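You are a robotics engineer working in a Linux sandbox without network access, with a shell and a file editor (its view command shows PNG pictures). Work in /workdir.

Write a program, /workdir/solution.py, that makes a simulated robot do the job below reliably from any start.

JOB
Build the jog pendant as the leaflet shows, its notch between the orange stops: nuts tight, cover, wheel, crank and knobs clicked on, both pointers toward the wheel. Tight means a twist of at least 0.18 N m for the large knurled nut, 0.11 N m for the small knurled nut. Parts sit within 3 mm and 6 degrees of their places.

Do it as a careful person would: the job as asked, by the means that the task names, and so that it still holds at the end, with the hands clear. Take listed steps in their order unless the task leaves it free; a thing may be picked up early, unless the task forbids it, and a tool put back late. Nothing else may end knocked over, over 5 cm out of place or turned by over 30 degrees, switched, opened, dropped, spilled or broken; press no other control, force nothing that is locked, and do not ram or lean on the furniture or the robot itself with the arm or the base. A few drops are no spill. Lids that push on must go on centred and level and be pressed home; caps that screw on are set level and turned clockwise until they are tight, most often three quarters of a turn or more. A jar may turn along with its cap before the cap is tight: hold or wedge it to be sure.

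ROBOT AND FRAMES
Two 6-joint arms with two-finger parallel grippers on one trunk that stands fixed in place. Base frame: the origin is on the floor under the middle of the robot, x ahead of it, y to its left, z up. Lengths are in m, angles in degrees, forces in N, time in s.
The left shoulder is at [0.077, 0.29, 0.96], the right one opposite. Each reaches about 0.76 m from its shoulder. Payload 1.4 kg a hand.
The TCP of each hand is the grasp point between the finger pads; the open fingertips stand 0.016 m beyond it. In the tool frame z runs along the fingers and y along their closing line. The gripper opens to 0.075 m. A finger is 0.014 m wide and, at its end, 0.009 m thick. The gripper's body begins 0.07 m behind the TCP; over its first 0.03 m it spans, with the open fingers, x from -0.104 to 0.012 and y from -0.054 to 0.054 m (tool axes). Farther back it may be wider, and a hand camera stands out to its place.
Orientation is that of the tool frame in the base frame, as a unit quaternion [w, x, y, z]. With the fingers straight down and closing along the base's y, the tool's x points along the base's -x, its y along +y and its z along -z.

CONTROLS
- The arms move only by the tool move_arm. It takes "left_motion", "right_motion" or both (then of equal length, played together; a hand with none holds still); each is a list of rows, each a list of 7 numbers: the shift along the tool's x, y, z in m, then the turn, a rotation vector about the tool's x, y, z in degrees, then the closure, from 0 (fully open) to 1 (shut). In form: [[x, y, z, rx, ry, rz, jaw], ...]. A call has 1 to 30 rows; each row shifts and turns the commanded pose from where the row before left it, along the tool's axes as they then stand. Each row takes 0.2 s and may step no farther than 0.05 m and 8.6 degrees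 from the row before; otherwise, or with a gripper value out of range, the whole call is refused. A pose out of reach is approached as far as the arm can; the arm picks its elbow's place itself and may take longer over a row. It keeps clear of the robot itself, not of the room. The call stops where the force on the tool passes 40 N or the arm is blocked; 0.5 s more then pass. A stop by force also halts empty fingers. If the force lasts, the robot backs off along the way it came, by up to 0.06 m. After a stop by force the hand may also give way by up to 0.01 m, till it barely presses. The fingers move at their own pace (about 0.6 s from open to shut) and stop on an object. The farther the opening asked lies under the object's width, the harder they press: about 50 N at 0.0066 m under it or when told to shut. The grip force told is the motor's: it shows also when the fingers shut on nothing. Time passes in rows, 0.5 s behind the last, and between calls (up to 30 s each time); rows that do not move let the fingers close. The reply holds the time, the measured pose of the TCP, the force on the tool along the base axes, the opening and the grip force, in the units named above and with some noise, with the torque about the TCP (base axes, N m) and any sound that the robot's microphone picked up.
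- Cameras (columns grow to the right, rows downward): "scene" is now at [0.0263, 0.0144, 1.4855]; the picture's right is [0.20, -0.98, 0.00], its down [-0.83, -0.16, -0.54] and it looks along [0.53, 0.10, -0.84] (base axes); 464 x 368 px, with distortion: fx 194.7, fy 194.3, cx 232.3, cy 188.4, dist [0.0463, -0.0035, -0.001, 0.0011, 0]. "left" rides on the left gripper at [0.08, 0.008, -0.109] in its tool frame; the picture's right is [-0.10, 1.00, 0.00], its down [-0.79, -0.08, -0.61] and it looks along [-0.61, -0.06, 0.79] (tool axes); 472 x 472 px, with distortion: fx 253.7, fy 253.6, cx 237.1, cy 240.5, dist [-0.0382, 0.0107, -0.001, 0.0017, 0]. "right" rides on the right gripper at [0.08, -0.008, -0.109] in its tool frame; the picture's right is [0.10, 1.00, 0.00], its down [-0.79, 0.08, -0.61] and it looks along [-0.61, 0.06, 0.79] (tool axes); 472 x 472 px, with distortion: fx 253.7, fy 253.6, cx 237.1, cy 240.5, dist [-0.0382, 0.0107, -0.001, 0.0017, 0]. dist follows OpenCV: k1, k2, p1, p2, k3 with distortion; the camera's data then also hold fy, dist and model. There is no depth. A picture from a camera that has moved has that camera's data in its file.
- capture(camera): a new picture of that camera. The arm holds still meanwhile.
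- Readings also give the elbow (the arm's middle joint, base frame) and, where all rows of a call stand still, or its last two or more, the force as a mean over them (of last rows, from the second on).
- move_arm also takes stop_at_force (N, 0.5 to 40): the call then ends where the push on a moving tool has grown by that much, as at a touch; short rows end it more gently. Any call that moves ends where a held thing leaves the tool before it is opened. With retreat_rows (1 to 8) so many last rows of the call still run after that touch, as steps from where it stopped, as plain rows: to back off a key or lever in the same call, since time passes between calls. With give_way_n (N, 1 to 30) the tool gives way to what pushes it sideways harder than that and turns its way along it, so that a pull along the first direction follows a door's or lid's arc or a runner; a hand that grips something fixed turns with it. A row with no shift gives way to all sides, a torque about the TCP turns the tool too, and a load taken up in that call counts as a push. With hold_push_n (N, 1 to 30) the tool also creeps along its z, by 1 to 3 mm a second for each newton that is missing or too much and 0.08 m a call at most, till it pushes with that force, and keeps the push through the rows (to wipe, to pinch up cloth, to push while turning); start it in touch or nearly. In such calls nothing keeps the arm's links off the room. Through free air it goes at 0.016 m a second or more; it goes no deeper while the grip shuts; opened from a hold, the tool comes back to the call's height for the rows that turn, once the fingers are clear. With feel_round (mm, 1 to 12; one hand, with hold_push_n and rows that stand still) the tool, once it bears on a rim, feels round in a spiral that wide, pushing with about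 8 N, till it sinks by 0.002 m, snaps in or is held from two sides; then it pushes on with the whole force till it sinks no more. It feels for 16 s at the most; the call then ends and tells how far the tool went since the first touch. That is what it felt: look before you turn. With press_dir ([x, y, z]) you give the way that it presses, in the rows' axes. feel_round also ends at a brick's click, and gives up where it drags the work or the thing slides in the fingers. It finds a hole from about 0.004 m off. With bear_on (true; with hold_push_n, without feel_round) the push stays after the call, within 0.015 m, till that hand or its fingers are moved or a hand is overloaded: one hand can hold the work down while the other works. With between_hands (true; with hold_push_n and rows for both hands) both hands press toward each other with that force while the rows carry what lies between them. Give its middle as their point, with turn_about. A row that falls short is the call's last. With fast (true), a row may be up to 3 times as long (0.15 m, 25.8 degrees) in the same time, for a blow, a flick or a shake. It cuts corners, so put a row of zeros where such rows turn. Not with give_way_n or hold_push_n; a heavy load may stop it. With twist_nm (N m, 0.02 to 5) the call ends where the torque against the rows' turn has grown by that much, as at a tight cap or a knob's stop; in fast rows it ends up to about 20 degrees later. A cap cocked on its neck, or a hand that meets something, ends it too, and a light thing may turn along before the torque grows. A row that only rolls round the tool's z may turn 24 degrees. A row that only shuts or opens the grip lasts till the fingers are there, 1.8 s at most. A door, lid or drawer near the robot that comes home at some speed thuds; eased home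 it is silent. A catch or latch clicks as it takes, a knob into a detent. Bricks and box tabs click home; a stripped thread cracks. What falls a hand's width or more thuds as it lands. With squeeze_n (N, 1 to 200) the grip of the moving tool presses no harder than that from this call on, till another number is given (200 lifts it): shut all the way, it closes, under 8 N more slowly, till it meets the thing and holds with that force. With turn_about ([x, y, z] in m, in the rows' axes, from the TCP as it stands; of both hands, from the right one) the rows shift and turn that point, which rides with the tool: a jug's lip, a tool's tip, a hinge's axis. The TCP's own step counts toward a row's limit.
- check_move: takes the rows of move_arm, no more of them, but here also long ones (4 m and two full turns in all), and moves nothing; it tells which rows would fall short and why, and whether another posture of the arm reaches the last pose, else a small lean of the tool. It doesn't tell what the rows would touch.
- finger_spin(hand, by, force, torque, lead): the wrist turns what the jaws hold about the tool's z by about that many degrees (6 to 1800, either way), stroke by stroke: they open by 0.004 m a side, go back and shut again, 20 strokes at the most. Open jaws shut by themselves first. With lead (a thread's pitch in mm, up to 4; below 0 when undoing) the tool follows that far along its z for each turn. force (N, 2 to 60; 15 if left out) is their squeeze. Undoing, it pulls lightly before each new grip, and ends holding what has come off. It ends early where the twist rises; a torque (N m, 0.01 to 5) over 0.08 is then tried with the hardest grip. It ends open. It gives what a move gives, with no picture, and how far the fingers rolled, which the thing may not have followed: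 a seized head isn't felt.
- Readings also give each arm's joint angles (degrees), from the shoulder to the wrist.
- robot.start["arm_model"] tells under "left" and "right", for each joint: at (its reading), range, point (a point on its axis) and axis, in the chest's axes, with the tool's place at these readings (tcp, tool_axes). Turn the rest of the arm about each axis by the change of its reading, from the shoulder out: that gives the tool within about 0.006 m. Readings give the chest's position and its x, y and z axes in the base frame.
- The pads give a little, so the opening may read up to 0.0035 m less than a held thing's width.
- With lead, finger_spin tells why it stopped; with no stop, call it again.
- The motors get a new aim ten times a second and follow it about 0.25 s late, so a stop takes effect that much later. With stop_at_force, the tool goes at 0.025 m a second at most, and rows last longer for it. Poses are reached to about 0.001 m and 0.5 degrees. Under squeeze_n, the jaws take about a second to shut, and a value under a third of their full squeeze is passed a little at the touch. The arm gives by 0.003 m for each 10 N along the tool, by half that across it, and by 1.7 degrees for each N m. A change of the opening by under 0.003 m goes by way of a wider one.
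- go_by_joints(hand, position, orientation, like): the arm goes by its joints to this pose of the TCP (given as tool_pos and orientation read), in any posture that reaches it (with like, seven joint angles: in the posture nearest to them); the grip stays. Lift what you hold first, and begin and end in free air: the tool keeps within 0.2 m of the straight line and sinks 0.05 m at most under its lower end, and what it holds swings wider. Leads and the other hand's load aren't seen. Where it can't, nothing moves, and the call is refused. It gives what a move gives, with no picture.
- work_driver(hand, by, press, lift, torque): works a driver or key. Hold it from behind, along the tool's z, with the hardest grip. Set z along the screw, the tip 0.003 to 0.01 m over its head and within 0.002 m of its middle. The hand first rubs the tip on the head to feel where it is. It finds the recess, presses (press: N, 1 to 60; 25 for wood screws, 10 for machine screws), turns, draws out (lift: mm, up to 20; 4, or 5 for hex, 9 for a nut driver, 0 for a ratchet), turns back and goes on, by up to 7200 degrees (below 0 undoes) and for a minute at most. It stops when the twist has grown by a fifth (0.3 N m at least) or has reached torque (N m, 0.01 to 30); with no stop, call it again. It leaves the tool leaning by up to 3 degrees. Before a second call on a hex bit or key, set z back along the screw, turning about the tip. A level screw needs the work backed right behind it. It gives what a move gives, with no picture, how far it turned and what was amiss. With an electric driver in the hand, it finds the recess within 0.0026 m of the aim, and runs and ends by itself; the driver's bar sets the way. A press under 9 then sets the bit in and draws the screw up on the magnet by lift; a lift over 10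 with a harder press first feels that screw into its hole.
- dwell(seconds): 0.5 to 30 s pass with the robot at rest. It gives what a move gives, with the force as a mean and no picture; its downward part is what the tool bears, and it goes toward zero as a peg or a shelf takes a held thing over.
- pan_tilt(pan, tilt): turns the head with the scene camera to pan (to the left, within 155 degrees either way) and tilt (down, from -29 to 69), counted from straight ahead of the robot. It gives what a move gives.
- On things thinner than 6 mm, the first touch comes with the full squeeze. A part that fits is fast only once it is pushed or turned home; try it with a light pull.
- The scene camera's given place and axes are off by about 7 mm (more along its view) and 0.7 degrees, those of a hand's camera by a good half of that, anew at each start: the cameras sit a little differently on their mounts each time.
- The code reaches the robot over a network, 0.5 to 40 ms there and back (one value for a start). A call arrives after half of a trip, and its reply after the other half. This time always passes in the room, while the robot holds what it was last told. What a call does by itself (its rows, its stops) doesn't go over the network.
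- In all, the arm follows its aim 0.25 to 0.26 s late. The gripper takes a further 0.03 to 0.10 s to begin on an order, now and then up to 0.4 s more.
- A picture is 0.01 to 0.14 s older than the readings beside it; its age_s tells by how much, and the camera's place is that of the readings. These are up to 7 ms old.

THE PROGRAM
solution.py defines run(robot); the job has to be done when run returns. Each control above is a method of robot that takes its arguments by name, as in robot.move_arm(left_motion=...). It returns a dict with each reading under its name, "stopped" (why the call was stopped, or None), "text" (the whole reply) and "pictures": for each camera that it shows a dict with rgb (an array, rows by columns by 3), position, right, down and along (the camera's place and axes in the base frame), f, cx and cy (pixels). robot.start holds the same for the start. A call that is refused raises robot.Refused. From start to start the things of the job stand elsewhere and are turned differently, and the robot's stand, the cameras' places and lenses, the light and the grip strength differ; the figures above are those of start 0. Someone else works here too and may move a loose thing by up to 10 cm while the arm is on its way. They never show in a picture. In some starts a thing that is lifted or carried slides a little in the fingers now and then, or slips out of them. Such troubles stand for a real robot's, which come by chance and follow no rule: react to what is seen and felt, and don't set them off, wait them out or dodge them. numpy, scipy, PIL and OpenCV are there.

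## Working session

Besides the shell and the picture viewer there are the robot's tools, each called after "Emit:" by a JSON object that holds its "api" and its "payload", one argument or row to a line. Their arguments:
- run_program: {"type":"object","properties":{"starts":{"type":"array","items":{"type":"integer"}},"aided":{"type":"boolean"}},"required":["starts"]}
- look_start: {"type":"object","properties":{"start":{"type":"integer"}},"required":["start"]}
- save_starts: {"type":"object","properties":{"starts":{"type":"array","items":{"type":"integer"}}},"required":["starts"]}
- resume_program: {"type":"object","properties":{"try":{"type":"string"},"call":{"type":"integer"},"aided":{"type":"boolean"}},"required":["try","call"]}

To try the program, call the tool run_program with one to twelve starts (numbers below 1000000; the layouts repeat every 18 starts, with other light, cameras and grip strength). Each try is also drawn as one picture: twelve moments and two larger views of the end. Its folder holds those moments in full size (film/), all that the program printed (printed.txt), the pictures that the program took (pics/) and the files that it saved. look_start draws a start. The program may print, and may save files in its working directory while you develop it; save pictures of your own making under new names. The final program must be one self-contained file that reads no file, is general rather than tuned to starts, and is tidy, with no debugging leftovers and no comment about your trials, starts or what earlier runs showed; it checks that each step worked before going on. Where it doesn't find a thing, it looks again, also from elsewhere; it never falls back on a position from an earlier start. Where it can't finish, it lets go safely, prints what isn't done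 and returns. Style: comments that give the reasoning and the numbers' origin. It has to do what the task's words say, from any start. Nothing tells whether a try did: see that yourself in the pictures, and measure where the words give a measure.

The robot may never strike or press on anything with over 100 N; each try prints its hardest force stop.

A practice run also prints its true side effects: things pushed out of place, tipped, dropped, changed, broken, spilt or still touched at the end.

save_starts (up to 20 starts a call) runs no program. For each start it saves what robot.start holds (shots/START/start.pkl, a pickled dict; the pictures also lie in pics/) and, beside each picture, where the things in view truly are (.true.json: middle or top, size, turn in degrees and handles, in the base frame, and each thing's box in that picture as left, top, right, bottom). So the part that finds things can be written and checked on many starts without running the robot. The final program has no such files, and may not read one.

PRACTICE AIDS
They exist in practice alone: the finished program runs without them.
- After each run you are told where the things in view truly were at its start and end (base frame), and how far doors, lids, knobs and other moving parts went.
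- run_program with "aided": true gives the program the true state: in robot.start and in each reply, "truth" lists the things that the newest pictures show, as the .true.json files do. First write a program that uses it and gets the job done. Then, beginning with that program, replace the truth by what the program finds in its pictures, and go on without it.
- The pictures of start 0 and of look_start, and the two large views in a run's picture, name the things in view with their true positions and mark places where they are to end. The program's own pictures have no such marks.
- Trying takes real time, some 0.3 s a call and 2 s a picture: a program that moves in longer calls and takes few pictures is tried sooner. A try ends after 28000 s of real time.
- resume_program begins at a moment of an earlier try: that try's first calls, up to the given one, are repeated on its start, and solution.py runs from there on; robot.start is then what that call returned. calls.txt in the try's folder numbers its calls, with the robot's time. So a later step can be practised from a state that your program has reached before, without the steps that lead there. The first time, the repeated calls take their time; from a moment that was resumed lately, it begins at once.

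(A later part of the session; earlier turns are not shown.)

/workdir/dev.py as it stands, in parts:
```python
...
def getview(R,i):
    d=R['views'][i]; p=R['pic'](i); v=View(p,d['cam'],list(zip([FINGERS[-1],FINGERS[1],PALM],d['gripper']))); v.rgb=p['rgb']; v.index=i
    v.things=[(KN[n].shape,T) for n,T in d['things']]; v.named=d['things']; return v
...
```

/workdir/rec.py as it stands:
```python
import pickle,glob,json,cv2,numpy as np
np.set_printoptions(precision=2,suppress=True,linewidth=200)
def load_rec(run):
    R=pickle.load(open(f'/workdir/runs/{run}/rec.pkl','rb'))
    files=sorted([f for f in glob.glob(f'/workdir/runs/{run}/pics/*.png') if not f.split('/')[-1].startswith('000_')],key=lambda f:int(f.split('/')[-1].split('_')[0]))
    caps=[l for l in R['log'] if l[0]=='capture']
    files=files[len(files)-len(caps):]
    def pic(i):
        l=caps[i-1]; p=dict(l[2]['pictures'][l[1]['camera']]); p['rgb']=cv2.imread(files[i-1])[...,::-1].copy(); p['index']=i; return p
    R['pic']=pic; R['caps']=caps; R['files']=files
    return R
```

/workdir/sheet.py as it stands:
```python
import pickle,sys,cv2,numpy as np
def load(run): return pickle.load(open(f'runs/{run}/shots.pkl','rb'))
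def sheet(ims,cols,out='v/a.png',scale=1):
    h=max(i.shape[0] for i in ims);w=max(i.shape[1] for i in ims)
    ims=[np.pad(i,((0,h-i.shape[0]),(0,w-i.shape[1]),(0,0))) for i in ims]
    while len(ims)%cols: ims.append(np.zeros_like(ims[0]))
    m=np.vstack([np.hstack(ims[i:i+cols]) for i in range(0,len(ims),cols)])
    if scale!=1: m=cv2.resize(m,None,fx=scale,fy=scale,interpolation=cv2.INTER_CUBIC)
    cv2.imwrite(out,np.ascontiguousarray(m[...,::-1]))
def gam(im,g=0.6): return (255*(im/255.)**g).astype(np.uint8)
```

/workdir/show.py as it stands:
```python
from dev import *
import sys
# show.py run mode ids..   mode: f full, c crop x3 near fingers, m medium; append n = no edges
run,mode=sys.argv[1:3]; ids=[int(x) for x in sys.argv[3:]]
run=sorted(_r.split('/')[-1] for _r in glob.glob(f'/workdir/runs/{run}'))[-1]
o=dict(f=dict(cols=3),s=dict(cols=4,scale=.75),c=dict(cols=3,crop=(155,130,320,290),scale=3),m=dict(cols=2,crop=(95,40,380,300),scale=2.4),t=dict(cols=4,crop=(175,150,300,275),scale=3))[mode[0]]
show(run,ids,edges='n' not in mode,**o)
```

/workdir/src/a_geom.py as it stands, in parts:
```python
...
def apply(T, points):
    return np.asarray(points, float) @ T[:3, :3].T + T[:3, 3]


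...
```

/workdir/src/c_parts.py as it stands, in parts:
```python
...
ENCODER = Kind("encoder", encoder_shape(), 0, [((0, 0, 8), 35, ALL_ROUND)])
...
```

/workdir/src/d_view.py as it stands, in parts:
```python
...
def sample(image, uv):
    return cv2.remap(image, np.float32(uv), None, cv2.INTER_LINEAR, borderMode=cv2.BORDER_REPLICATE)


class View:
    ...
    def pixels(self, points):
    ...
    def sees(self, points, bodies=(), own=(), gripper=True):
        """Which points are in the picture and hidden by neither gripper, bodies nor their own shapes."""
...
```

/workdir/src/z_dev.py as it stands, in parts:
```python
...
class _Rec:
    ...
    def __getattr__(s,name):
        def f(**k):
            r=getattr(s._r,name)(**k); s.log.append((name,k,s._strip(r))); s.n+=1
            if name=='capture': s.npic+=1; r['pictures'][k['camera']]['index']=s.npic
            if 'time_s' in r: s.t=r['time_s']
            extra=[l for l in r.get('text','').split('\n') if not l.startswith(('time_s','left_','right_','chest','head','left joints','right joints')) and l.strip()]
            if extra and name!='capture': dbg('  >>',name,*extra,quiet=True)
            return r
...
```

Emit:
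{"api": "run_program", "payload": {
  "starts": [1,5,7],
  "aided": true
}}

```text
start 1: the program ran to its end; ended at 354 s after 345 calls; force stops 0; side effects: none; picture: runs/013_start1/film.png
truly, at the start (base frame, m): back shell middle [0.447, 0.16, 0.749], turned -92.0 degrees; circuit board middle [0.407, 0.379, 0.749], turned -96.0 degrees; round encoder middle [0.577, 0.355, 0.763], turned 45.0 degrees; rotary switch middle [0.516, 0.251, 0.76], turned -25.0 degrees; rotary switch middle [0.615, 0.25, 0.76], turned 113.0 degrees; cable gland middle [0.586, 0.181, 0.747], turned 9.0 degrees; scale ring middle [0.377, -0.298, 0.75], turned -162.0 degrees; front cover middle [0.419, -0.071, 0.746], turned -89.0 degrees; large knurled nut middle [0.534, -0.072, 0.744], turned 126.0 degrees; hand wheel middle [0.544, -0.162, 0.747], turned -93.0 degrees; crank handle middle [0.438, -0.229, 0.753], turned -153.0 degrees; small knurled nut middle [0.48, -0.251, 0.744], turned -54.0 degrees; small knurled nut middle [0.437, -0.143, 0.744], turned 173.0 degrees; selector knob middle [0.595, -0.041, 0.748], turned -173.0 degrees; selector knob middle [0.485, -0.147, 0.748], turned 54.0 degrees; assembly cradle middle [0.45, 0.03, 0.752], turned -90.0 degrees
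truly, at the end (base frame, m): back shell middle [0.45, 0.03, 0.763], turned -90.0 degrees; circuit board middle [0.456, 0.03, 0.77], turned -90.0 degrees; round encoder middle [0.577, 0.355, 0.763], turned 45.0 degrees; rotary switch middle [0.406, 0.03, 0.783], turned 0.0 degrees; rotary switch middle [0.439, 0.03, 0.783], turned 90.0 degrees; cable gland middle [0.586, 0.181, 0.747], turned 9.0 degrees; scale ring middle [0.377, -0.298, 0.75], turned -162.0 degrees; front cover middle [0.419, -0.071, 0.746], turned -89.0 degrees; large knurled nut middle [0.534, -0.072, 0.744], turned 126.0 degrees; hand wheel middle [0.544, -0.162, 0.747], turned -93.0 degrees; crank handle middle [0.438, -0.229, 0.753], turned -153.0 degrees; small knurled nut middle [0.48, -0.251, 0.744], turned -54.0 degrees; small knurled nut middle [0.437, -0.143, 0.744], turned 173.0 degrees; selector knob middle [0.595, -0.041, 0.748], turned -173.0 degrees; selector knob middle [0.485, -0.147, 0.748], turned 54.0 degrees; board rest middle [0.425, 0.24, 0.748], turned -90.0 degrees
Traceback (most recent call last):
  File "solution.py", line 1810, in dev_run
    try: main(REC)
         ~~~~^^^^^
  File "solution.py", line 1818, in main
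    b.mount(seat); checkpoint(b,seat.name)
    ~~~~~~~^^^^^^
  File "solution.py", line 1746, in mount
    self.pick(thing, errand)
    ~~~~~~~~~^^^^^^^^^^^^^^^
  File "solution.py", line 1619, in pick
    raise Trouble(f"the {kind.name} is no longer where it was")
<run_path>.Trouble: the encoder is no longer where it was

real 334 cpu 72

start 5: the program ran to its end; ended at 314 s after 266 calls; force stops 1, the hardest at 40 N; side effects: jog encoder is still touched; picture: runs/013_start5/film.png
truly, at the start (base frame, m): back shell middle [0.39, 0.247, 0.749], turned -100.0 degrees; circuit board middle [0.395, 0.4, 0.762], turned -133.0 degrees; round encoder middle [0.526, 0.483, 0.763], turned -7.0 degrees; rotary switch middle [0.524, 0.233, 0.76], turned 132.0 degrees; cable gland middle [0.547, 0.351, 0.747], turned -97.0 degrees; scale ring middle [0.563, -0.16, 0.743], turned -112.0 degrees; front cover middle [0.402, 0.019, 0.746], turned -88.0 degrees; large knurled nut middle [0.407, -0.092, 0.744], turned 103.0 degrees; hand wheel middle [0.48, -0.075, 0.747], turned 59.0 degrees; crank handle middle [0.528, 0.12, 0.753], turned 140.0 degrees; small knurled nut middle [0.405, -0.193, 0.744], turned -79.0 degrees; small knurled nut middle [0.481, -0.217, 0.744], turned 121.0 degrees; selector knob middle [0.513, 0.038, 0.748], turned -102.0 degrees; selector knob middle [0.576, 0.048, 0.748], turned -90.0 degrees; handwheel pendant middle [0.41, -0.618, 1.022], turned -94.0 degrees; assembly cradle middle [0.4, 0.13, 0.752], turned -90.0 degrees
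truly, at the end (base frame, m): back shell middle [0.4, 0.13, 0.763], turned -90.0 degrees; circuit board middle [0.406, 0.13, 0.77], turned -90.0 degrees; round encoder middle [0.525, 0.483, 0.763], turned -8.0 degrees; rotary switch middle [0.39, 0.13, 0.783], turned 0.0 degrees; rotary switch middle [0.355, 0.13, 0.783], turned 89.0 degrees; cable gland middle [0.547, 0.351, 0.747], turned -97.0 degrees; scale ring middle [0.563, -0.16, 0.743], turned -112.0 degrees; front cover middle [0.402, 0.019, 0.746], turned -88.0 degrees; large knurled nut middle [0.407, -0.092, 0.744], turned 103.0 degrees; hand wheel middle [0.48, -0.075, 0.747], turned 59.0 degrees; small knurled nut middle [0.405, -0.193, 0.744], turned -79.0 degrees; small knurled nut middle [0.481, -0.217, 0.744], turned 121.0 degrees; selector knob middle [0.513, 0.038, 0.748], turned -102.0 degrees; selector knob middle [0.576, 0.048, 0.748], turned -90.0 degrees; board rest middle [0.354, 0.348, 0.748], turned -82.0 degrees; crank block middle [0.33, -0.16, 0.747], turned -90.0 degrees
REC)
         ~~~~^^^^^
  File "solution.py", line 1818, in main
    b.mount(seat); checkpoint(b,seat.name)
    ~~~~~~~^^^^^^
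  File "solution.py", line 1746, in mount
    self.pick(thing, errand)
    ~~~~~~~~~^^^^^^^^^^^^^^^
  File "solution.py", line 1652, in pick
    arm.move(shifted(arm.tool(), Z * 20), pace=8)
    ~~~~~~~~^^^^^^^^^^^^^^^^^^^^^^^^^^^^^^^^^^^^^
  File "solution.py", line 1159, in move
    return self.send(self.rows_to(poses, pace), **options)
                     ~~~~~~~~~~~~^^^^^^^^^^^^^
  File "solution.py", line 1152, in rows_to
    raise Trouble(f"the {self.side} arm cannot reach {np.round(goal[:3, 3])}")
<run_path>.Trouble: the left arm cannot reach [125. 351.  47.]

real 300 cpu 56

start 7: the program ran to its end; ended at 254 s after 230 calls; force stops 0; side effects: jog encoder is still touched; picture: runs/013_start7/film.png
truly, at the start (base frame, m): back shell middle [0.367, 0.218, 0.749], turned -93.0 degrees; circuit board middle [0.426, 0.316, 0.765], turned -87.0 degrees; round encoder middle [0.536, 0.244, 0.763], turned -47.0 degrees; rotary switch middle [0.543, 0.172, 0.76], turned 175.0 degrees; rotary switch middle [0.529, 0.429, 0.76], turned 168.0 degrees; cable gland middle [0.415, 0.397, 0.747], turned 58.0 degrees; scale ring middle [0.442, -0.123, 0.754], turned -40.0 degrees; front cover middle [0.398, -0.031, 0.746], turned -86.0 degrees; large knurled nut middle [0.427, -0.115, 0.744], turned -103.0 degrees; hand wheel middle [0.488, -0.112, 0.747], turned -97.0 degrees; crank handle middle [0.605, -0.135, 0.753], turned 46.0 degrees; small knurled nut middle [0.396, -0.223, 0.744], turned -81.0 degrees; small knurled nut middle [0.448, -0.206, 0.744], turned 98.0 degrees; selector knob middle [0.564, 0.024, 0.748], turned -80.0 degrees; selector knob middle [0.56, -0.045, 0.748], turned -92.0 degrees; crank block middle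 [0.33, -0.21, 0.747], turned -90.0 degrees
truly, at the end (base frame, m): back shell middle [0.4, 0.08, 0.763], turned -90.0 degrees; circuit board middle [0.406, 0.08, 0.77], turned -90.0 degrees; round encoder middle [0.445, 0.081, 0.8], turned -77.0 degrees; rotary switch middle [0.356, 0.08, 0.783], turned -180.0 degrees; rotary switch middle [0.39, 0.08, 0.783], turned -179.0 degrees; scale ring middle [0.442, -0.123, 0.754], turned -40.0 degrees; front cover middle [0.398, -0.031, 0.746], turned -86.0 degrees; large knurled nut middle [0.427, -0.115, 0.744], turned -103.0 degrees; hand wheel middle [0.488, -0.112, 0.747], turned -97.0 degrees; small knurled nut middle [0.396, -0.223, 0.744], turned -81.0 degrees; small knurled nut middle [0.448, -0.206, 0.744], turned 98.0 degrees; selector knob middle [0.564, 0.024, 0.748], turned -80.0 degrees; selector knob middle [0.56, -0.045, 0.748], turned -92.0 degrees; assembly cradle middle [0.4, 0.08, 0.752], turned -90.0 degrees; ring peg middle [0.335, -0.125, 0.748], turned -90.0 degrees; board rest middle [0.425, 0.316, 0.748], turned -87.0 degrees
solution.py", line 1810, in dev_run
    try: main(REC)
         ~~~~^^^^^
  File "solution.py", line 1818, in main
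    b.mount(seat); checkpoint(b,seat.name)
    ~~~~~~~^^^^^^
  File "solution.py", line 1747, in mount
    self.insert(seat, errand)
    ~~~~~~~~~~~^^^^^^^^^^^^^^
  File "solution.py", line 1715, in insert
    self.align(arm, seat, entry + 5, turn)
    ~~~~~~~~~~^^^^^^^^^^^^^^^^^^^^^^^^^^^^
  File "solution.py", line 1689, in align
    self.check_hold(arm, view)
    ~~~~~~~~~~~~~~~^^^^^^^^^^^
  File "solution.py", line 1663, in check_hold
    raise Trouble(f"the {thing.kind.name} is no longer seen in the fingers")
<run_path>.Trouble: the encoder is no longer seen in the fingers

real 242 cpu 52
```

```bash
cd /workdir && grep -v "look\|parent\|CHECKP\|mount" runs/013_start7/log.txt | cut -c1-200 | head -120 | sed 's/   */ /g' | grep -v "hold 0.[5-7]"
```

```text
 3 3s cradle 0.60 [393.6 49.7 744.5] 3.11
 52 50s >> move_arm right hand out of reach, approached as far as the arm can: row 6 (row 6: the arm can't take that pose from this posture; short by 0.002 m and 4.0 degrees)
 69 68s found shell 0.67 cover 0.66 block 0.64 board 0.62 g peg 0.59 witch 0.59 l nut 0.58 knob 0.56 coder 0.56 knob 0.56 ring 0.54 witch 0.53 gland 0.51 | missing small nut large nut hand wheel c
 74 100s inspect back shell 0.66 [-0.6 0.3 -0.8 0.2 0.2 -0.0] tilt 0.46 [-32.6 138.5 8.3] #34
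 74 100s errand shell left 0.05 yaw -2.68 lean 0.00 open 71.70
 78 105s hover 0.68 [2.0 -2.5 2.0 -0.9 -0.2 -0.4] #35
 80 106s hover 0.69 [-1.9 -0.4 0.4 -0.6 0.3 -0.2] #36
 82 107s hover 0.69 [-0.6 0.7 0.1 -0.1 -0.1 0.4] #37
 85 111s touch -2.27 0.68 [0.7 0.7 5.3 0.0 0.2 0.6] #38
 89 116s grip 56.50 57.70 57.50
 96 122s align shell 14 [1.2 -1.9 -2.1 -0.9 -0.6 -0.5] #41
 98 123s align shell 14 [-1.0 0.9 -2.3 -0.0 -1.5 -0.5] #42
 100 124s align shell 14 [2.0 -1.4 3.0 0.0 -1.2 -0.2] #43
 102 125s align shell 14 [0.8 1.1 -0.2 -0.1 -0.1 -0.1] #44
 104 126s align shell 14 [0.8 1.1 -0.2 -0.1 -0.1 -0.1] #45
 107 131s standing shell [0.0 -0.2 0.5 -0.3 0.2 -0.0] tilt 0.41 [-2.4 1.3 3.6] #46
 110 133s seated shell 0.67 [0.0 -0.2 0.5 -0.3 0.4 -0.1] [0.0 -0.2 14.5] #47
 115 139s inspect circuit board 0.51 [-0.8 2.1 -1.4 -0.2 0.0 0.2] tilt 1.33 [26.3 238.2 24.3] #49
 115 139s errand board left 0.04 yaw 2.94 lean 0.00 open 37.80
 119 143s hover 0.63 [0.2 -0.9 -1.2 -1.2 -0.5 -0.2] #50
 123 149s grip 22.80 23.80 57.70
 124 149s hold 0.47 [0.7 -0.2 -0.3 0.4 0.5 -0.1] open 22.80 #51
 126 150s hold 0.49 [0.1 0.0 -0.1 -0.1 0.1 0.0] open 22.80 #52
 131 157s hold 0.47 [0.2 0.2 -0.5 -0.2 0.4 -0.1] open 22.80 #53
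 131 157s align board 15.50 [1.0 -0.1 -3.1 -0.5 -0.2 0.1] #53
 133 158s hold 0.47 [0.0 0.0 -0.1 -0.2 -0.0 -0.0] open 22.80 #54
 133 158s align board 15.50 [1.0 -0.3 -0.0 -0.7 -0.1 0.2] #54
 135 160s hold 0.46 [0.0 -0.0 -0.1 -0.2 0.1 0.2] open 22.80 #55
 135 160s align board 15.50 [-0.0 0.1 0.8 -0.6 -0.1 0.3] #55
 137 163s hold 0.45 [-0.2 -0.1 0.6 0.4 -0.3 -0.0] open 22.80 #56
 137 163s standing board [0.6 -0.1 0.3 0.1 -0.2 -0.3] tilt 0.25 [-3.1 1.1 6.6] #56
 140 165s seated board 0.46 [0.6 0.2 -0.0 -0.1 -0.6 -0.2] [7.1 -0.3 21.4] #57
 145 171s inspect rotary switch 0.64 [-0.4 -0.2 0.2 -0.0 0.2 1.0] tilt 0.18 [143.4 93.1 19.6] #59
 145 171s errand near switch left 0.53 yaw -4.18 lean 10.00 open 33.80
 150 177s hover 0.60 [-2.0 -0.2 -6.7 0.2 0.7 -1.3] #60
 152 178s hover 0.61 [-0.1 -1.0 1.9 0.2 0.1 -0.7] #61
 155 181s touch -1.37 0.61 [-0.3 -1.3 7.9 0.3 0.2 -0.0] #62
 160 185s grip 18.70 19.80 58.20
 167 191s align near switch 10 [-0.1 0.1 -5.8 -0.4 0.2 0.2] #65
 169 192s align near switch 10 [-0.3 -0.2 -0.3 0.2 -0.3 -0.2] #66
 171 194s standing near switch [1.1 0.0 -0.6 -0.5 -0.3 0.3] tilt 0.58 [-1.7 1.2 7.4] #67
 174 198s seated near switch 0.60 [-0.7 1.0 -0.2 -0.4 0.2 0.6] [-43.8 0.9 22.8] #68
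 179 204s inspect rotary switch 0.44 [-0.3 4.0 1.1 0.4 -0.1 -0.7] tilt 0.32 [129.1 354.4 20.9] #70
 179 204s errand far switch left 1.73 yaw -11.07 lean 0.00 open 33.80
 184 210s hover 0.66 [2.0 -2.7 -0.6 0.3 0.3 -1.3] #71
 186 210s hover 0.64 [-1.2 -0.3 -2.7 0.2 0.5 -0.0] #72
 189 214s touch 0.08 0.64 [0.8 0.4 7.9 0.1 0.3 0.1] #73
 194 218s grip 18.60 19.80 58.00
 201 225s hold 0.48 [1.2 0.2 -0.1 0.1 -0.6 0.0] open 18.60 #76
 201 225s align far switch 10 [-0.4 -0.1 -2.7 0.1 0.9 -0.7] #76
 203 228s standing far switch [0.0 -0.3 0.6 -1.1 -0.8 90.9] tilt 1.21 [0.2 -0.7 4.9] #77
 206 230s seated far switch 0.58 [0.4 -0.4 1.3 -1.4 -0.5 91.2] [-10.0 0.1 24.3] #78
 211 236s inspect encoder 0.56 [-0.2 1.8 2.6 0.1 0.3 -0.0] tilt 0.30 [136.7 166.9 25.3] #80
 211 236s errand encoder left 0.01 yaw 0.09 lean 0.00 open 49
 216 240s hover 0.41 [1.2 -0.5 1.5 0.2 -0.2 -0.1] #81
 220 245s touch -0.96 0.28 [-0.7 1.0 7.8 -0.1 0.4 0.2] #82
 223 248s grip 33.80 35 57.70
 224 248s hold 0.34 [0.3 -0.1 -0.5 -0.6 1.1 -0.0] open 33.80 #83
 226 249s hold 0.33 [0.1 0.1 -0.1 -0.1 0.0 0.0] open 33.80 #84
 230 254s hold 0.22 [0.0 0.0 -0.0 0.0 0.0 -0.0] open 33.80 #85
Traceback (most recent call last):
 File "solution.py", line 1810, in dev_run
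 try: main(REC)
 ~~~~^^^^^
 File "solution.py", line 1818, in main
 self.insert(seat, errand)
 ~~~~~~~~~~~^^^^^^^^^^^^^^
 File "solution.py", line 1715, in insert
 self.align(arm, seat, entry + 5, turn)
 ~~~~~~~~~~^^^^^^^^^^^^^^^^^^^^^^^^^^^^
 File "solution.py", line 1689, in align
 self.check_hold(arm, view)
 ~~~~~~~~~~~~~~~^^^^^^^^^^^
 File "solution.py", line 1663, in check_hold
 raise Trouble(f"the {thing.kind.name} is no longer seen in the fingers")
<run_path>.Trouble: the encoder is no longer seen in the fingers
```

```bash
cd /workdir && python3 show.py 013_start7 c 80 81 82 83 84 85; cp v/a.png v/b.png; python3 show.py 013_start7 cn 80 81 82 83 84 85; python3 -c "
import cv2,numpy as np
a=cv2.imread('v/a.png');b=cv2.imread('v/b.png'); cv2.imwrite('v/a.png',np.vstack([a[:480],b[:480]]))"; grep -v "look\|parent\|CHECKP\|mount" runs/013_start5/log.txt | cut -c1-200 | sed 's/   */ /g' | grep -A8 "inspect enc"; grep "stand\|seated\|>>\|found\|errand" runs/013_start1/log.txt runs/013_start5/log.txt -h | cut -c1-260
```

```text
 248 296s inspect encoder 0.46 [0.1 3.0 1.5 0.2 0.2 -0.6] tilt 0.57 [123.8 356.4 25.2] #96
 248 296s errand encoder left 3.85 yaw -79.23 lean 20.00 open 49
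 249 299s >> move_arm stops so far: 1, the hardest at 40 N
 250 303s >> move_arm stops so far: 1, the hardest at 40 N
 251 304s >> move_arm stops so far: 1, the hardest at 40 N
 252 305s >> move_arm stops so far: 1, the hardest at 40 N
 253 305s hover 0.64 [-1.4 -4.4 -7.4 0.2 1.3 0.6] #97
 254 306s >> move_arm stops so far: 1, the hardest at 40 N
 255 306s hover 0.62 [1.0 -1.4 1.2 -0.1 0.0 0.7] #98
  81   76s found cover 0.73  ring 0.71 wheel 0.69 l nut 0.68 shell 0.68 board 0.67 e nut 0.66 l nut 0.65 knob 0.64 g peg 0.62 knob 0.61 block 0.60 gland 0.58 witch 0.55 witch 0.55 crank 0.52  rest 0.50 coder 0.48 | missing
  86  104s errand shell left 0.34 yaw -1.96 lean 0.00 open 71.70
 115  128s standing shell [0.2 -0.2 0.7 -0.1 0.2 0.1] tilt 0.24 [-1.7 0.4 4.3] #49
 118  131s seated shell 0.64 [-0.6 0.3 1.0 -0.4 0.4 0.0] [-0.6 0.3 15.0] #50
 123  136s errand board left 2.00 yaw -6.04 lean 0.00 open 37.80
 151  162s standing board [1.2 -0.8 -0.4 -0.8 -0.8 0.1] tilt 1.17 [2.1 -1.4 4.9] #62
 154  166s seated board 0.51 [0.6 -0.6 -0.3 -1.1 -0.9 -0.0] [6.4 -0.2 21.7] #63
 161  173s found witch 0.61 | missing
 165  178s errand near switch left 0.09 yaw -24.77 lean 0.00 open 33.80
 200  204s standing near switch [-0.3 0.1 0.3 -0.4 -0.1 90.1] tilt 0.34 [3.3 -2.1 3.5] #80
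 203  207s seated near switch 0.59 [-0.9 0.5 1.3 -0.4 0.3 89.6] [-44.6 0.1 24.6] #81
 207  212s   >> move_arm left hand out of reach, approached as far as the arm can: row 3 (row 3: the arm can't take that pose from this posture; short by 0.003 m and 4.0 degrees)
 208  212s errand far switch left 2.21 yaw 24.53 lean 20.00 open 33.80
 240  238s standing far switch [3.3 -0.4 -1.0 -0.2 -0.3 0.2] tilt 0.34 [-2.3 0.9 7.3] #93
 243  242s seated far switch 0.56 [0.0 0.9 -0.0 0.9 -0.5 0.3] [-9.8 0.8 23.3] #94
 250  250s found | missing encoder
 254  254s found | missing encoder
 258  259s found | missing encoder
 283  282s found | missing encoder
 309  310s found | missing encoder
 335  339s found coder 0.60 | missing cable gland
 340  348s errand encoder left 0.45 yaw 2.97 lean 10.00 open 49
    self.pick(thing, errand)
  67   66s found block 0.67 e nut 0.66 cover 0.66 shell 0.66 wheel 0.65 l nut 0.64 l nut 0.62 g peg 0.59 witch 0.57 knob 0.57 knob 0.56 board 0.55 coder 0.54 witch 0.54  ring 0.54 crank 0.53 gland 0.50 | missing board rest
  72   97s errand shell left 0.02 yaw -9.77 lean 0.00 open 71.70
 118  138s standing shell [2.5 -1.0 8.7 0.1 -0.3 0.1] tilt 0.32 [-0.5 0.2 6.0] #49
 119  155s   >> move_arm the left tool went since the first touch: [-0.0001, 0.001, -0.0035]
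 120  155s standing shell [5.0 -0.1 5.3 -0.4 -2.7 0.3] tilt 2.76 [-4.6 1.7 9.9] #50
 121  156s   >> move_arm stops so far: 1, the hardest at 40 N stopped in row 1 (left hand): the force on the tool passed its limit at 40 N (the readings are from after the stop); the commanded pose is now the measured one
 122  158s   >> move_arm stops so far: 1, the hardest at 40 N
 123  158s seated shell 0.66 [3.0 -0.8 5.4 -0.1 -2.9 -0.4] [3.0 -0.8 19.4] #51
 124  159s   >> move_arm stops so far: 1, the hardest at 40 N
 125  162s   >> move_arm stops so far: 1, the hardest at 40 N
 127  164s   >> move_arm stops so far: 1, the hardest at 40 N
 128  164s errand board left 0.41 yaw -39.69 lean 0.00 open 37.80
 129  167s   >> move_arm stops so far: 1, the hardest at 40 N
 130  170s   >> move_arm stops so far: 1, the hardest at 40 N
 131  172s   >> move_arm stops so far: 1, the hardest at 40 N
 133  173s   >> move_arm stops so far: 1, the hardest at 40 N
 134  174s   >> move_arm stops so far: 1, the hardest at 40 N
 135  176s   >> move_arm stops so far: 1, the hardest at 40 N
 137  177s   >> move_arm stops so far: 1, the hardest at 40 N
 139  179s   >> move_arm stops so far: 1, the hardest at 40 N
 140  182s   >> move_arm stops so far: 1, the hardest at 40 N
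 141  183s   >> move_arm stops so far: 1, the hardest at 40 N
 143  184s   >> move_arm stops so far: 1, the hardest at 40 N
 145  185s   >> move_arm stops so far: 1, the hardest at 40 N
 147  186s   >> move_arm stops so far: 1, the hardest at 40 N
 149  189s   >> move_arm stops so far: 1, the hardest at 40 N
 150  189s standing board [0.6 0.2 4.5 -0.3 0.1 0.3] tilt 0.29 [0.2 0.3 5.8] #61
 151  206s   >> move_arm the left tool went since the first touch: [-0.0007, 0.0006, -0.0033] stops so far: 1, the hardest at 40 N
 152  206s standing board [-0.0 0.9 -0.5 -1.5 -1.6 -0.3] tilt 2.19 [3.9 -2.4 9.6] #62
 153  207s   >> move_arm stops so far: 1, the hardest at 40 N
 154  209s   >> move_arm stops so far: 1, the hardest at 40 N
 155  209s seated board 0.55 [-0.5 0.7 -0.3 -0.9 -2.5 -0.2] [8.8 -0.1 26.1] #63
 156  210s   >> move_arm stops so far: 1, the hardest at 40 N
 157  212s   >> move_arm stops so far: 1, the hardest at 40 N
 159  215s   >> move_arm stops so far: 1, the hardest at 40 N
 160  215s errand near switch left 0.12 yaw 42.01 lean 0.00 open 33.80
 161  216s   >> move_arm stops so far: 1, the hardest at 40 N
 162  217s   >> move_arm stops so far: 1, the hardest at 40 N
 163  218s   >> move_arm stops so far: 1, the hardest at 40 N
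 165  220s   >> move_arm stops so far: 1, the hardest at 40 N
 167  220s   >> move_arm stops so far: 1, the hardest at 40 N
 169  221s   >> move_arm stops so far: 1, the hardest at 40 N
 171  222s   >> move_arm stops so far: 1, the hardest at 40 N
 172  223s   >> move_arm stops so far: 1, the hardest at 40 N
 173  225s   >> move_arm stops so far: 1, the hardest at 40 N
 174  227s   >> move_arm stops so far: 1, the hardest at 40 N
 176  228s   >> move_arm stops so far: 1, the hardest at 40 N
 177  228s   >> move_arm stops so far: 1, the hardest at 40 N
 178  229s   >> move_arm stops so far: 1, the hardest at 40 N
 179  231s   >> move_arm stops so far: 1, the hardest at 40 N
 181  232s   >> move_arm stops so far: 1, the hardest at 40 N
 183  233s   >> move_arm stops so far: 1, the hardest at 40 N
 184  236s   >> move_arm stops so far: 1, the hardest at 40 N
 185  236s   >> move_arm stops so far: 1, the hardest at 40 N
 187  238s   >> move_arm stops so far: 1, the hardest at 40 N
 189  239s   >> move_arm stops so far: 1, the hardest at 40 N
 191  240s   >> move_arm stops so far: 1, the hardest at 40 N
 193  242s   >> move_arm stops so far: 1, the hardest at 40 N
 195  244s   >> move_arm stops so far: 1, the hardest at 40 N
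 196  244s standing near switch [-0.9 -0.4 -2.4 0.3 -0.5 -0.2] tilt 0.57 [-0.4 -0.7 6.2] #78
 197  246s   >> move_arm stops so far: 1, the hardest at 40 N
 198  248s   >> move_arm stops so far: 1, the hardest at 40 N
 199  248s seated near switch 0.64 [-4.5 0.6 -1.8 -0.1 1.0 -0.7] [-46.4 0.6 25.9] #79
 200  249s   >> move_arm stops so far: 1, the hardest at 40 N
 201  251s   >> move_arm stops so far: 1, the hardest at 40 N
 203  254s   >> move_arm stops so far: 1, the hardest at 40 N
 204  254s errand far switch left 0.36 yaw 85.45 lean 0.00 open 33.80
 205  255s   >> move_arm stops so far: 1, the hardest at 40 N
 206  257s   >> move_arm stops so far: 1, the hardest at 40 N
 207  258s   >> move_arm stops so far: 1, the hardest at 40 N
 209  259s   >> move_arm stops so far: 1, the hardest at 40 N
 211  260s   >> move_arm stops so far: 1, the hardest at 40 N
 212  261s   >> move_arm stops so far: 1, the hardest at 40 N
 214  262s   >> move_arm stops so far: 1, the hardest at 40 N
 215  263s   >> move_arm stops so far: 1, the hardest at 40 N
 216  264s   >> move_arm stops so far: 1, the hardest at 40 N
 217  266s   >> move_arm stops so far: 1, the hardest at 40 N
 219  266s   >> move_arm stops so far: 1, the hardest at 40 N
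 220  267s   >> move_arm stops so far: 1, the hardest at 40 N
 221  268s   >> move_arm stops so far: 1, the hardest at 40 N
 222  270s   >> move_arm stops so far: 1, the hardest at 40 N
 224  271s   >> move_arm stops so far: 1, the hardest at 40 N
 226  272s   >> move_arm stops so far: 1, the hardest at 40 N
 227  276s   >> move_arm stops so far: 1, the hardest at 40 N
 228  277s   >> move_arm stops so far: 1, the hardest at 40 N
 230  279s   >> move_arm stops so far: 1, the hardest at 40 N
 232  280s   >> move_arm stops so far: 1, the hardest at 40 N
 234  282s   >> move_arm stops so far: 1, the hardest at 40 N
 236  283s   >> move_arm stops so far: 1, the hardest at 40 N
 238  284s   >> move_arm stops so far: 1, the hardest at 40 N
 239  286s   >> move_arm stops so far: 1, the hardest at 40 N
 240  286s standing far switch [0.4 -0.3 -3.7 -0.4 -0.2 0.1] tilt 0.44 [0.3 -0.6 4.8] #93
 241  287s   >> move_arm stops so far: 1, the hardest at 40 N
 242  289s   >> move_arm stops so far: 1, the hardest at 40 N
 243  289s seated far switch 0.61 [0.3 -0.8 -3.0 0.1 -0.2 -0.3] [-10.9 -0.5 24.7] #94
 244  291s   >> move_arm stops so far: 1, the hardest at 40 N
 245  293s   >> move_arm stops so far: 1, the hardest at 40 N
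 247  296s   >> move_arm stops so far: 1, the hardest at 40 N
 248  296s errand encoder left 3.85 yaw -79.23 lean 20.00 open 49
 249  299s   >> move_arm stops so far: 1, the hardest at 40 N
 250  303s   >> move_arm stops so far: 1, the hardest at 40 N
 251  304s   >> move_arm stops so far: 1, the hardest at 40 N
 252  305s   >> move_arm stops so far: 1, the hardest at 40 N
 254  306s   >> move_arm stops so far: 1, the hardest at 40 N
 256  307s   >> move_arm stops so far: 1, the hardest at 40 N
 258  308s   >> move_arm stops so far: 1, the hardest at 40 N
 259  309s   >> move_arm stops so far: 1, the hardest at 40 N
 261  310s   >> move_arm stops so far: 1, the hardest at 40 N
 262  311s   >> move_arm stops so far: 1, the hardest at 40 N
 263  312s   >> move_arm stops so far: 1, the hardest at 40 N
 264  313s   >> move_arm stops so far: 1, the hardest at 40 N
 265  314s   >> move_arm stops so far: 1, the hardest at 40 N
    self.pick(thing, errand)
```

View /workdir/v/a.png

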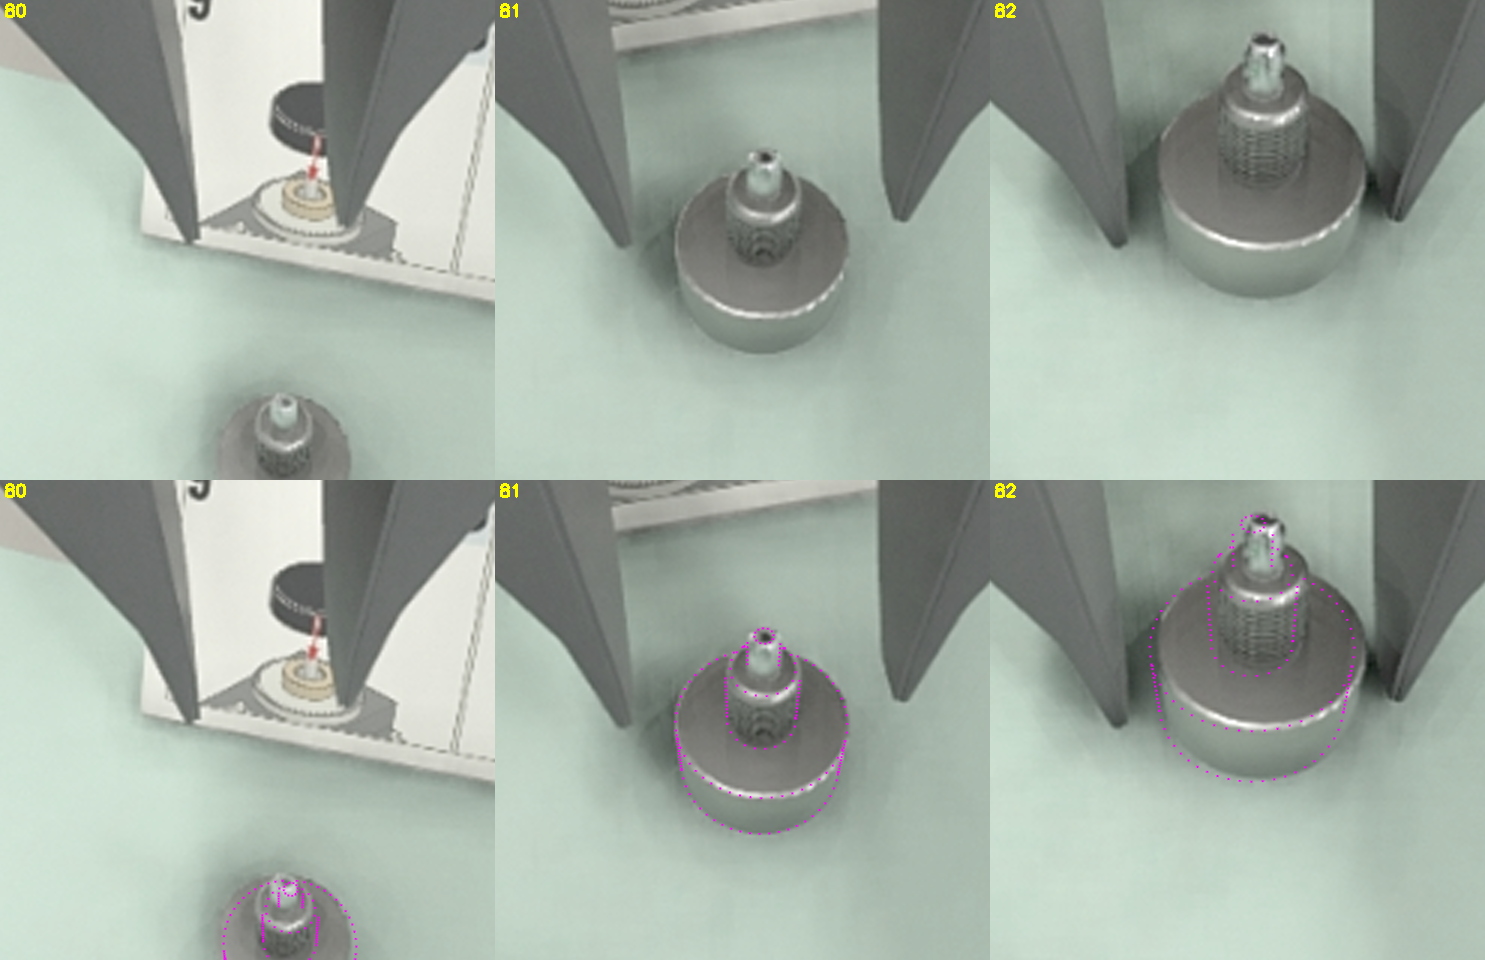

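```bash
cd /workdir && sed -i "s/'left joints','right joints'))/'left joints','right joints','stops so far'))/" src/z_dev.py && cat > lg <<'EOF'
#!/bin/bash
# lg run [from] [to] [exclude]
d=$(ls -d /workdir/runs/$1 | tail -1)
awk -v a=${2:-0} -v b=${3:-99999} '($1+0>=a && $1+0<=b)' $d/log.txt | grep -v "look \|parent \|CHECKP\|mount \|stops so far: [0-9]*, the hardest at [0-9]* N$" | grep -v "${4:-NOTHING}" | sed 's/   */ /g; s/^ //; s/-0\.0 /0 /g; s/ 0\.0 / 0 /g; s/\[0\.0 /[0 /g' | cut -c1-${W:-190}
EOF
chmod +x lg; ./lg 013_start5 95 123 " hold"; cat > rd.py <<'EOF'
from dev import *
import sys
run=sorted(r.split('/')[-1] for r in glob.glob(f'/workdir/runs/{sys.argv[1]}'))[-1]
R=load_rec(run); a,b=int(sys.argv[2]),int(sys.argv[3]); n0=R.get('n0',0)
for i,l in enumerate(R['log']):
    if a<=i+n0<=b and l[0]!='capture' and i:
        r=l[2]; h='right' if 'right_motion' in l[1] or l[1].get('hand')=='right' else 'left'; rows=np.array(l[1].get(h+'_motion',[[0]*7]))
        o={k:(np.round(v,2).tolist() if not isinstance(v,str) else v) for k,v in l[1].items() if 'motion' not in k}
        print(i+n0,r['time_s'],l[0][:6],len(rows),(rows[:,:3].sum(0)*1000).round(1),rows[:,3:6].sum(0).round(0),o,'pos',np.round(np.array(r[h+'_tool_pos'])*1000,1),'F',r[h+'_contact_force'],'T',r[h+'_wrist_torque'],'op',r[h+'_opening'],r['stopped'] or '')
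EOF
python3 rd.py 013_start5 113 122; python3 - <<'EOF'
from dev import *
for run,ids in (('013_start7',(80,81,82,84,85)),('013_start1',(96,97,99,124,125,126))):
    R=load_rec(run)
    for i in ids:
        if i not in R['views']: continue
        v=getview(R,i)
        for n,T in v.named:
            if n=='encoder':
                sp=apply(T,ENCODER.shape.paints[0][1]); s=v.sees(sp,[],[(ENCODER.shape,T)])
                if s.any(): print(run,i,np.percentile(sample(v.tone,v.pixels(sp[s])[None])[0],(10,90),axis=0).T.ravel())
EOF
```

```text
99 122s grip 56.90 57.70 54.60
107 129s align shell 14 [3.9 0.7 -2.0 -0.7 -0.4 0.2] #44
109 130s align shell 14 [1.1 0.2 0.6 -0.6 -0.2 0.3] #45
111 132s align shell 14 [-1.2 -1.1 3.0 0 0.2 -0.1] #46
113 133s align shell 14 [0.3 -2.0 3.9 -0.2 0 -0.0] #47
115 134s align shell 14 [0.2 -1.5 1.4 -0.2 -0.3 -0.0] #48
118 138s standing shell [2.5 -1.0 8.7 0.1 -0.3 0.1] tilt 0.32 [-0.5 0.2 6.0] #49
119 155s >> move_arm the left tool went since the first touch: [-0.0001, 0.001, -0.0035]
120 155s standing shell [5.0 -0.1 5.3 -0.4 -2.7 0.3] tilt 2.76 [-4.6 1.7 9.9] #50
121 156s >> move_arm stops so far: 1, the hardest at 40 N stopped in row 1 (left hand): the force on the tool passed its limit at 40 N (the readings are from after the stop); the commanded p
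123 158s seated shell 0.66 [3.0 -0.8 5.4 -0.1 -2.9 -0.4] [3.0 -0.8 19.4] #51
114 133.7 move_a 1 [-0.5 -1.7 -3.9] [ 0. -0.  0.] {} pos [402.5 130.8 786.2] F [-2.0, 1.1, -1.5] T [0.05, -0.05, 0.02] op 0.0569 
116 135.4 move_a 1 [-0.2 -1.  -1.1] [ 0. -0.  0.] {} pos [403.4 129.7 788.8] F [-0.9, 0.1, -0.5] T [0.01, -0.05, -0.03] op 0.0569 
117 137.9 move_a 10 [0. 0. 0.] [0. 0. 0.] {'hold_push_n': 8, 'press_dir': [-0.01, -0.0, 1.0]} pos [405.7 128.2 779.8] F [-0.5, 0.2, 6.0] T [0.03, -0.26, -0.04] op 0.0569 
119 155.1 move_a 5 [0. 0. 0.] [0. 0. 0.] {'hold_push_n': 8, 'press_dir': [0.0, 0.0, 1.0], 'feel_round': 3} pos [404.7 129.7 778. ] F [-4.6, 1.7, 9.9] T [0.2, -0.51, -0.13] op 0.0569 
121 156.2 move_a 1 [0. 0. 0.] [0. 0. 0.] {} pos [404.5 127.6 772.2] F [1.1, 0.0, 1.2] T [0.02, 0.02, 0.01] op 0.0637 stopped in row 1 (left hand): the force on the tool passed its limit at 40 N (the readings are from after the stop); the commanded pose is now the measured one
122 157.5 move_a 4 [ -0.2   1.  -30.1] [0. 0. 0.] {} pos [404.3 128.2 797.1] F [0.6, 0.1, -2.3] T [-0.02, -0.07, 0.0] op 0.0637 
013_start7 80 [-0.84 -0.52 -0.1  -0.07  0.07  0.1 ]
013_start7 81 [-1.07 -0.69 -0.1  -0.08  0.09  0.12]
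013_start7 82 [-1.29 -0.75 -0.1  -0.08  0.09  0.13]
013_start7 84 [-1.95 -0.8  -0.1  -0.08  0.08  0.1 ]
013_start7 85 [-2.02 -0.96 -0.1  -0.08  0.07  0.09]
013_start1 96 [-0.87 -0.67 -0.09 -0.07  0.08  0.1 ]
```

```bash
cd /workdir && python3 - <<'EOF'
from dev import *
for run in ('013_start7','013_start1','013_start5'):
    R=load_rec(run); L=[l for l in R['log'] if l[0]=='move_arm']
    for k,l in enumerate(L[:-3]):
        if 'hold_push_n' in l[1]:
            P=lambda l:np.array(l[2]['left_tool_pos'])*1000
            def cmd(l):
                w,x,y,z=l[2]['left_orientation']; return Rotation.from_quat([x,y,z,w]).apply(np.array(l[1]['left_motion'])[:,:3].sum(0)*1000).round(1)
            print(l[1]['hold_push_n'],'dt',round(l[2]['time_s']-L[k-1][2]['time_s'],1),(P(l)-P(L[k-1])).round(1),'Fz',l[2]['left_contact_force'][2],'| next',cmd(L[k+1]),(P(L[k+1])-P(l)).round(1),'| next',cmd(L[k+2]),(P(L[k+2])-P(L[k+1])).round(1))
print(l[2]['text'][-300:])
EOF
```

```text
4 dt 1.8 [  0.3   0.6 -10.4] Fz 4.7 | next [0.7 0.7 5.3] [ 0.4 -0.2  0.4] | next [0.6 1.  4.6] [-2.2  1.1  1.1]
8 dt 2.6 [  0.5  -0.2 -14.7] Fz 3.6 | next [0. 0. 0.] [ 4.3 -2.7 -2.5] | next [ 0.6 -0.2 30. ] [-1.8  3.3 18. ]
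8 dt 3.0 [  0.8  -2.5 -14.8] Fz 6.6 | next [0. 0. 0.] [ 2.2 -1.9 -3.2] | next [ 0.7 -0.1 30. ] [-1.5  4.  14.7]
4 dt 1.7 [-0.1 -0.9 -9.2] Fz 2.0 | next [-0.2 -1.4  7.8] [-1.9 -0.3  0.3] | next [0.4 0.1 7. ] [ 0.1 -0.6  4.2]
8 dt 2.4 [ -1.3  -1.9 -10.6] Fz 7.4 | next [0. 0. 0.] [ 1.2 -0.4 -3.6] | next [ 0.5 -0.2 29.9] [-0.2  2.4 18.3]
4 dt 1.7 [ 0.8  0.1 -5.3] Fz 2.8 | next [0.9 0.4 7.8] [ 0.  -1.   1.3] | next [0.8 0.4 7.7] [2.8 3.2 6.3]
8 dt 2.4 [  0.   -1.1 -15.2] Fz 4.9 | next [0. 0. 0.] [ 2.3 -2.1  0.7] | next [ 0.8 -0.3 30. ] [-3.8  2.4 15.5]
4 dt 1.7 [ 1.1  0.4 -6.9] Fz 3.1 | next [-0.6  1.   7.7] [-0.6 -0.7  0.4] | next [0.8 0.  7.1] [0.7 1.1 7.6]
4 dt 1.8 [  2.3   0.  -10.4] Fz 2.9 | next [-1.5  0.3  5.5] [ 0.2 -1.5  0.5] | next [-1.9  0.4  4.6] [-4.4  2.3 -0.1]
8 dt 2.7 [  1.1  -0.6 -12.8] Fz 4.3 | next [0. 0. 0.] [0.4 0.6 0.7] | next [-0.2  0.6 30. ] [ 1.  -0.2 11.4]
8 dt 3.0 [ -0.1  -2.1 -14.8] Fz 4.9 | next [0. 0. 0.] [2.6 0.8 1.1] | next [-0.   0.4 30. ] [-1.2 -0.5 19.1]
4 dt 1.7 [ 2.4  0.3 -8.6] Fz 3.6 | next [-0.1  0.8  7.8] [-1.1  1.1  1.4] | next [0.2 0.5 6.1] [-0.1  0.3  0.1]
8 dt 2.4 [  1.1  -0.9 -11.8] Fz 3.5 | next [0. 0. 0.] [-0.7 -0.1  2.7] | next [ 0.3  0.4 30. ] [-1.5  0.8 10.2]
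4 dt 1.7 [ 1.9  1.7 -6.1] Fz 3.0 | next [-0.9 -1.9  7.9] [-1.1 -2.2 -0.3] | next [0.6 0.2 8. ] [-0.1 -0.2  3.2]
8 dt 2.3 [  1.1  -0.3 -12.5] Fz 7.3 | next [0. 0. 0.] [-0.7  0.   1.7] | next [ 0. -0. 30.] [-0.1  1.6 15.4]
4 dt 1.7 [ 0.2  0.8 -8.8] Fz 4.4 | next [ 2.7 -2.1  7. ] [ 2.  -1.5  1.7] | next [ 1.1 -1.2  5. ] [ 2.4 -1.8  6. ]
4 dt 1.7 [ 2.7  1.2 -9.3] Fz 2.8 | next [-4.2 -0.2  7.1] [-3.  -0.9  1.8] | next [-0.8  0.3  6.6] [-4.7 -0.1  5.1]
4 dt 1.7 [ 0.  -0.8 -8. ] Fz 3.5 | next [-2.8  1.   5.2] [-0.3  2.8 -0.4] | next [-1.3 -1.   5.3] [-6.8  0.5  1.7]
8 dt 2.5 [ 2.3 -1.5 -9. ] Fz 6.0 | next [0. 0. 0.] [-1.   1.5 -1.8] | next [0. 0. 0.] [-0.2 -2.1 -5.8]
8 dt 17.2 [-1.   1.5 -1.8] Fz 9.9 | next [0. 0. 0.] [-0.2 -2.1 -5.8] | next [-0.1  0.4 30.1] [-0.2  0.6 24.9]
8 dt 3.0 [  2.4  -0.4 -10.2] Fz 5.8 | next [0. 0. 0.] [-0.6  1.2 -4. ] | next [0. 0. 0.] [ 0.3  0.5 -5. ]
8 dt 17.1 [-0.6  1.2 -4. ] Fz 9.6 | next [0. 0. 0.] [ 0.3  0.5 -5. ] | next [-0.2 -0.1 30.1] [ 2.4  1.9 10. ]
4 dt 1.8 [ 1.1 -0.5 -7.7] Fz 3.4 | next [ 0.9 -0.1  7.9] [0.5 0.3 2.8] | next [0.9 0.7 6.1] [ 0.7 -0.7  1.7]
8 dt 2.4 [  1.4  -0.1 -11.7] Fz 6.2 | next [0. 0. 0.] [-0.9 -0.1 -3.5] | next [-0.2  0.4 30.2] [-0.6 -0.7 24.3]
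4 dt 1.8 [  0.6  -1.  -11.2] Fz 4.4 | next [-2.4 -1.2  7. ] [-0.2  2.2  1.9] | next [-2.2 -1.1  6.3] [-6.  -4.  -0.5]
4 dt 1.7 [ 1.9  1.1 -6.9] Fz 3.0 | next [ 0.2 -0.3  7.9] [ 0.8 -1.   1.4] | next [0.4 0.7 6.5] [-1.6 -0.8  3.8]
8 dt 2.2 [  0.2   0.2 -15.9] Fz 4.8 | next [0. 0. 0.] [ 1.5 -1.9 -1.6] | next [ 0.1  0.3 30.2] [-1.7  3.6 20.5]
4 dt 1.7 [ 4.2  0.5 -4.6] Fz 4.0 | next [-1.   2.3  8.1] [-2.4  0.6  0. ] | next [0.2 2.3 8.3] [1.6 3.3 4.6]
0, 121.8, 70.9, 88.3, -10.9]
right_elbow: [0.023, -0.2967, 1.2176]
left joints allow a turn about the tool's z of: [30.0, -30.0]
chest position: [-0.0001, 0.0005, 0.9589]
chest axes: [[1.0, 0.0, 0.0], [0.0, 1.0, 0.0], [0.0, 0.0, 1.0]]
head pan, tilt: [16.8, 63.8]
stops so far: 1, the hardest at 40 N
```

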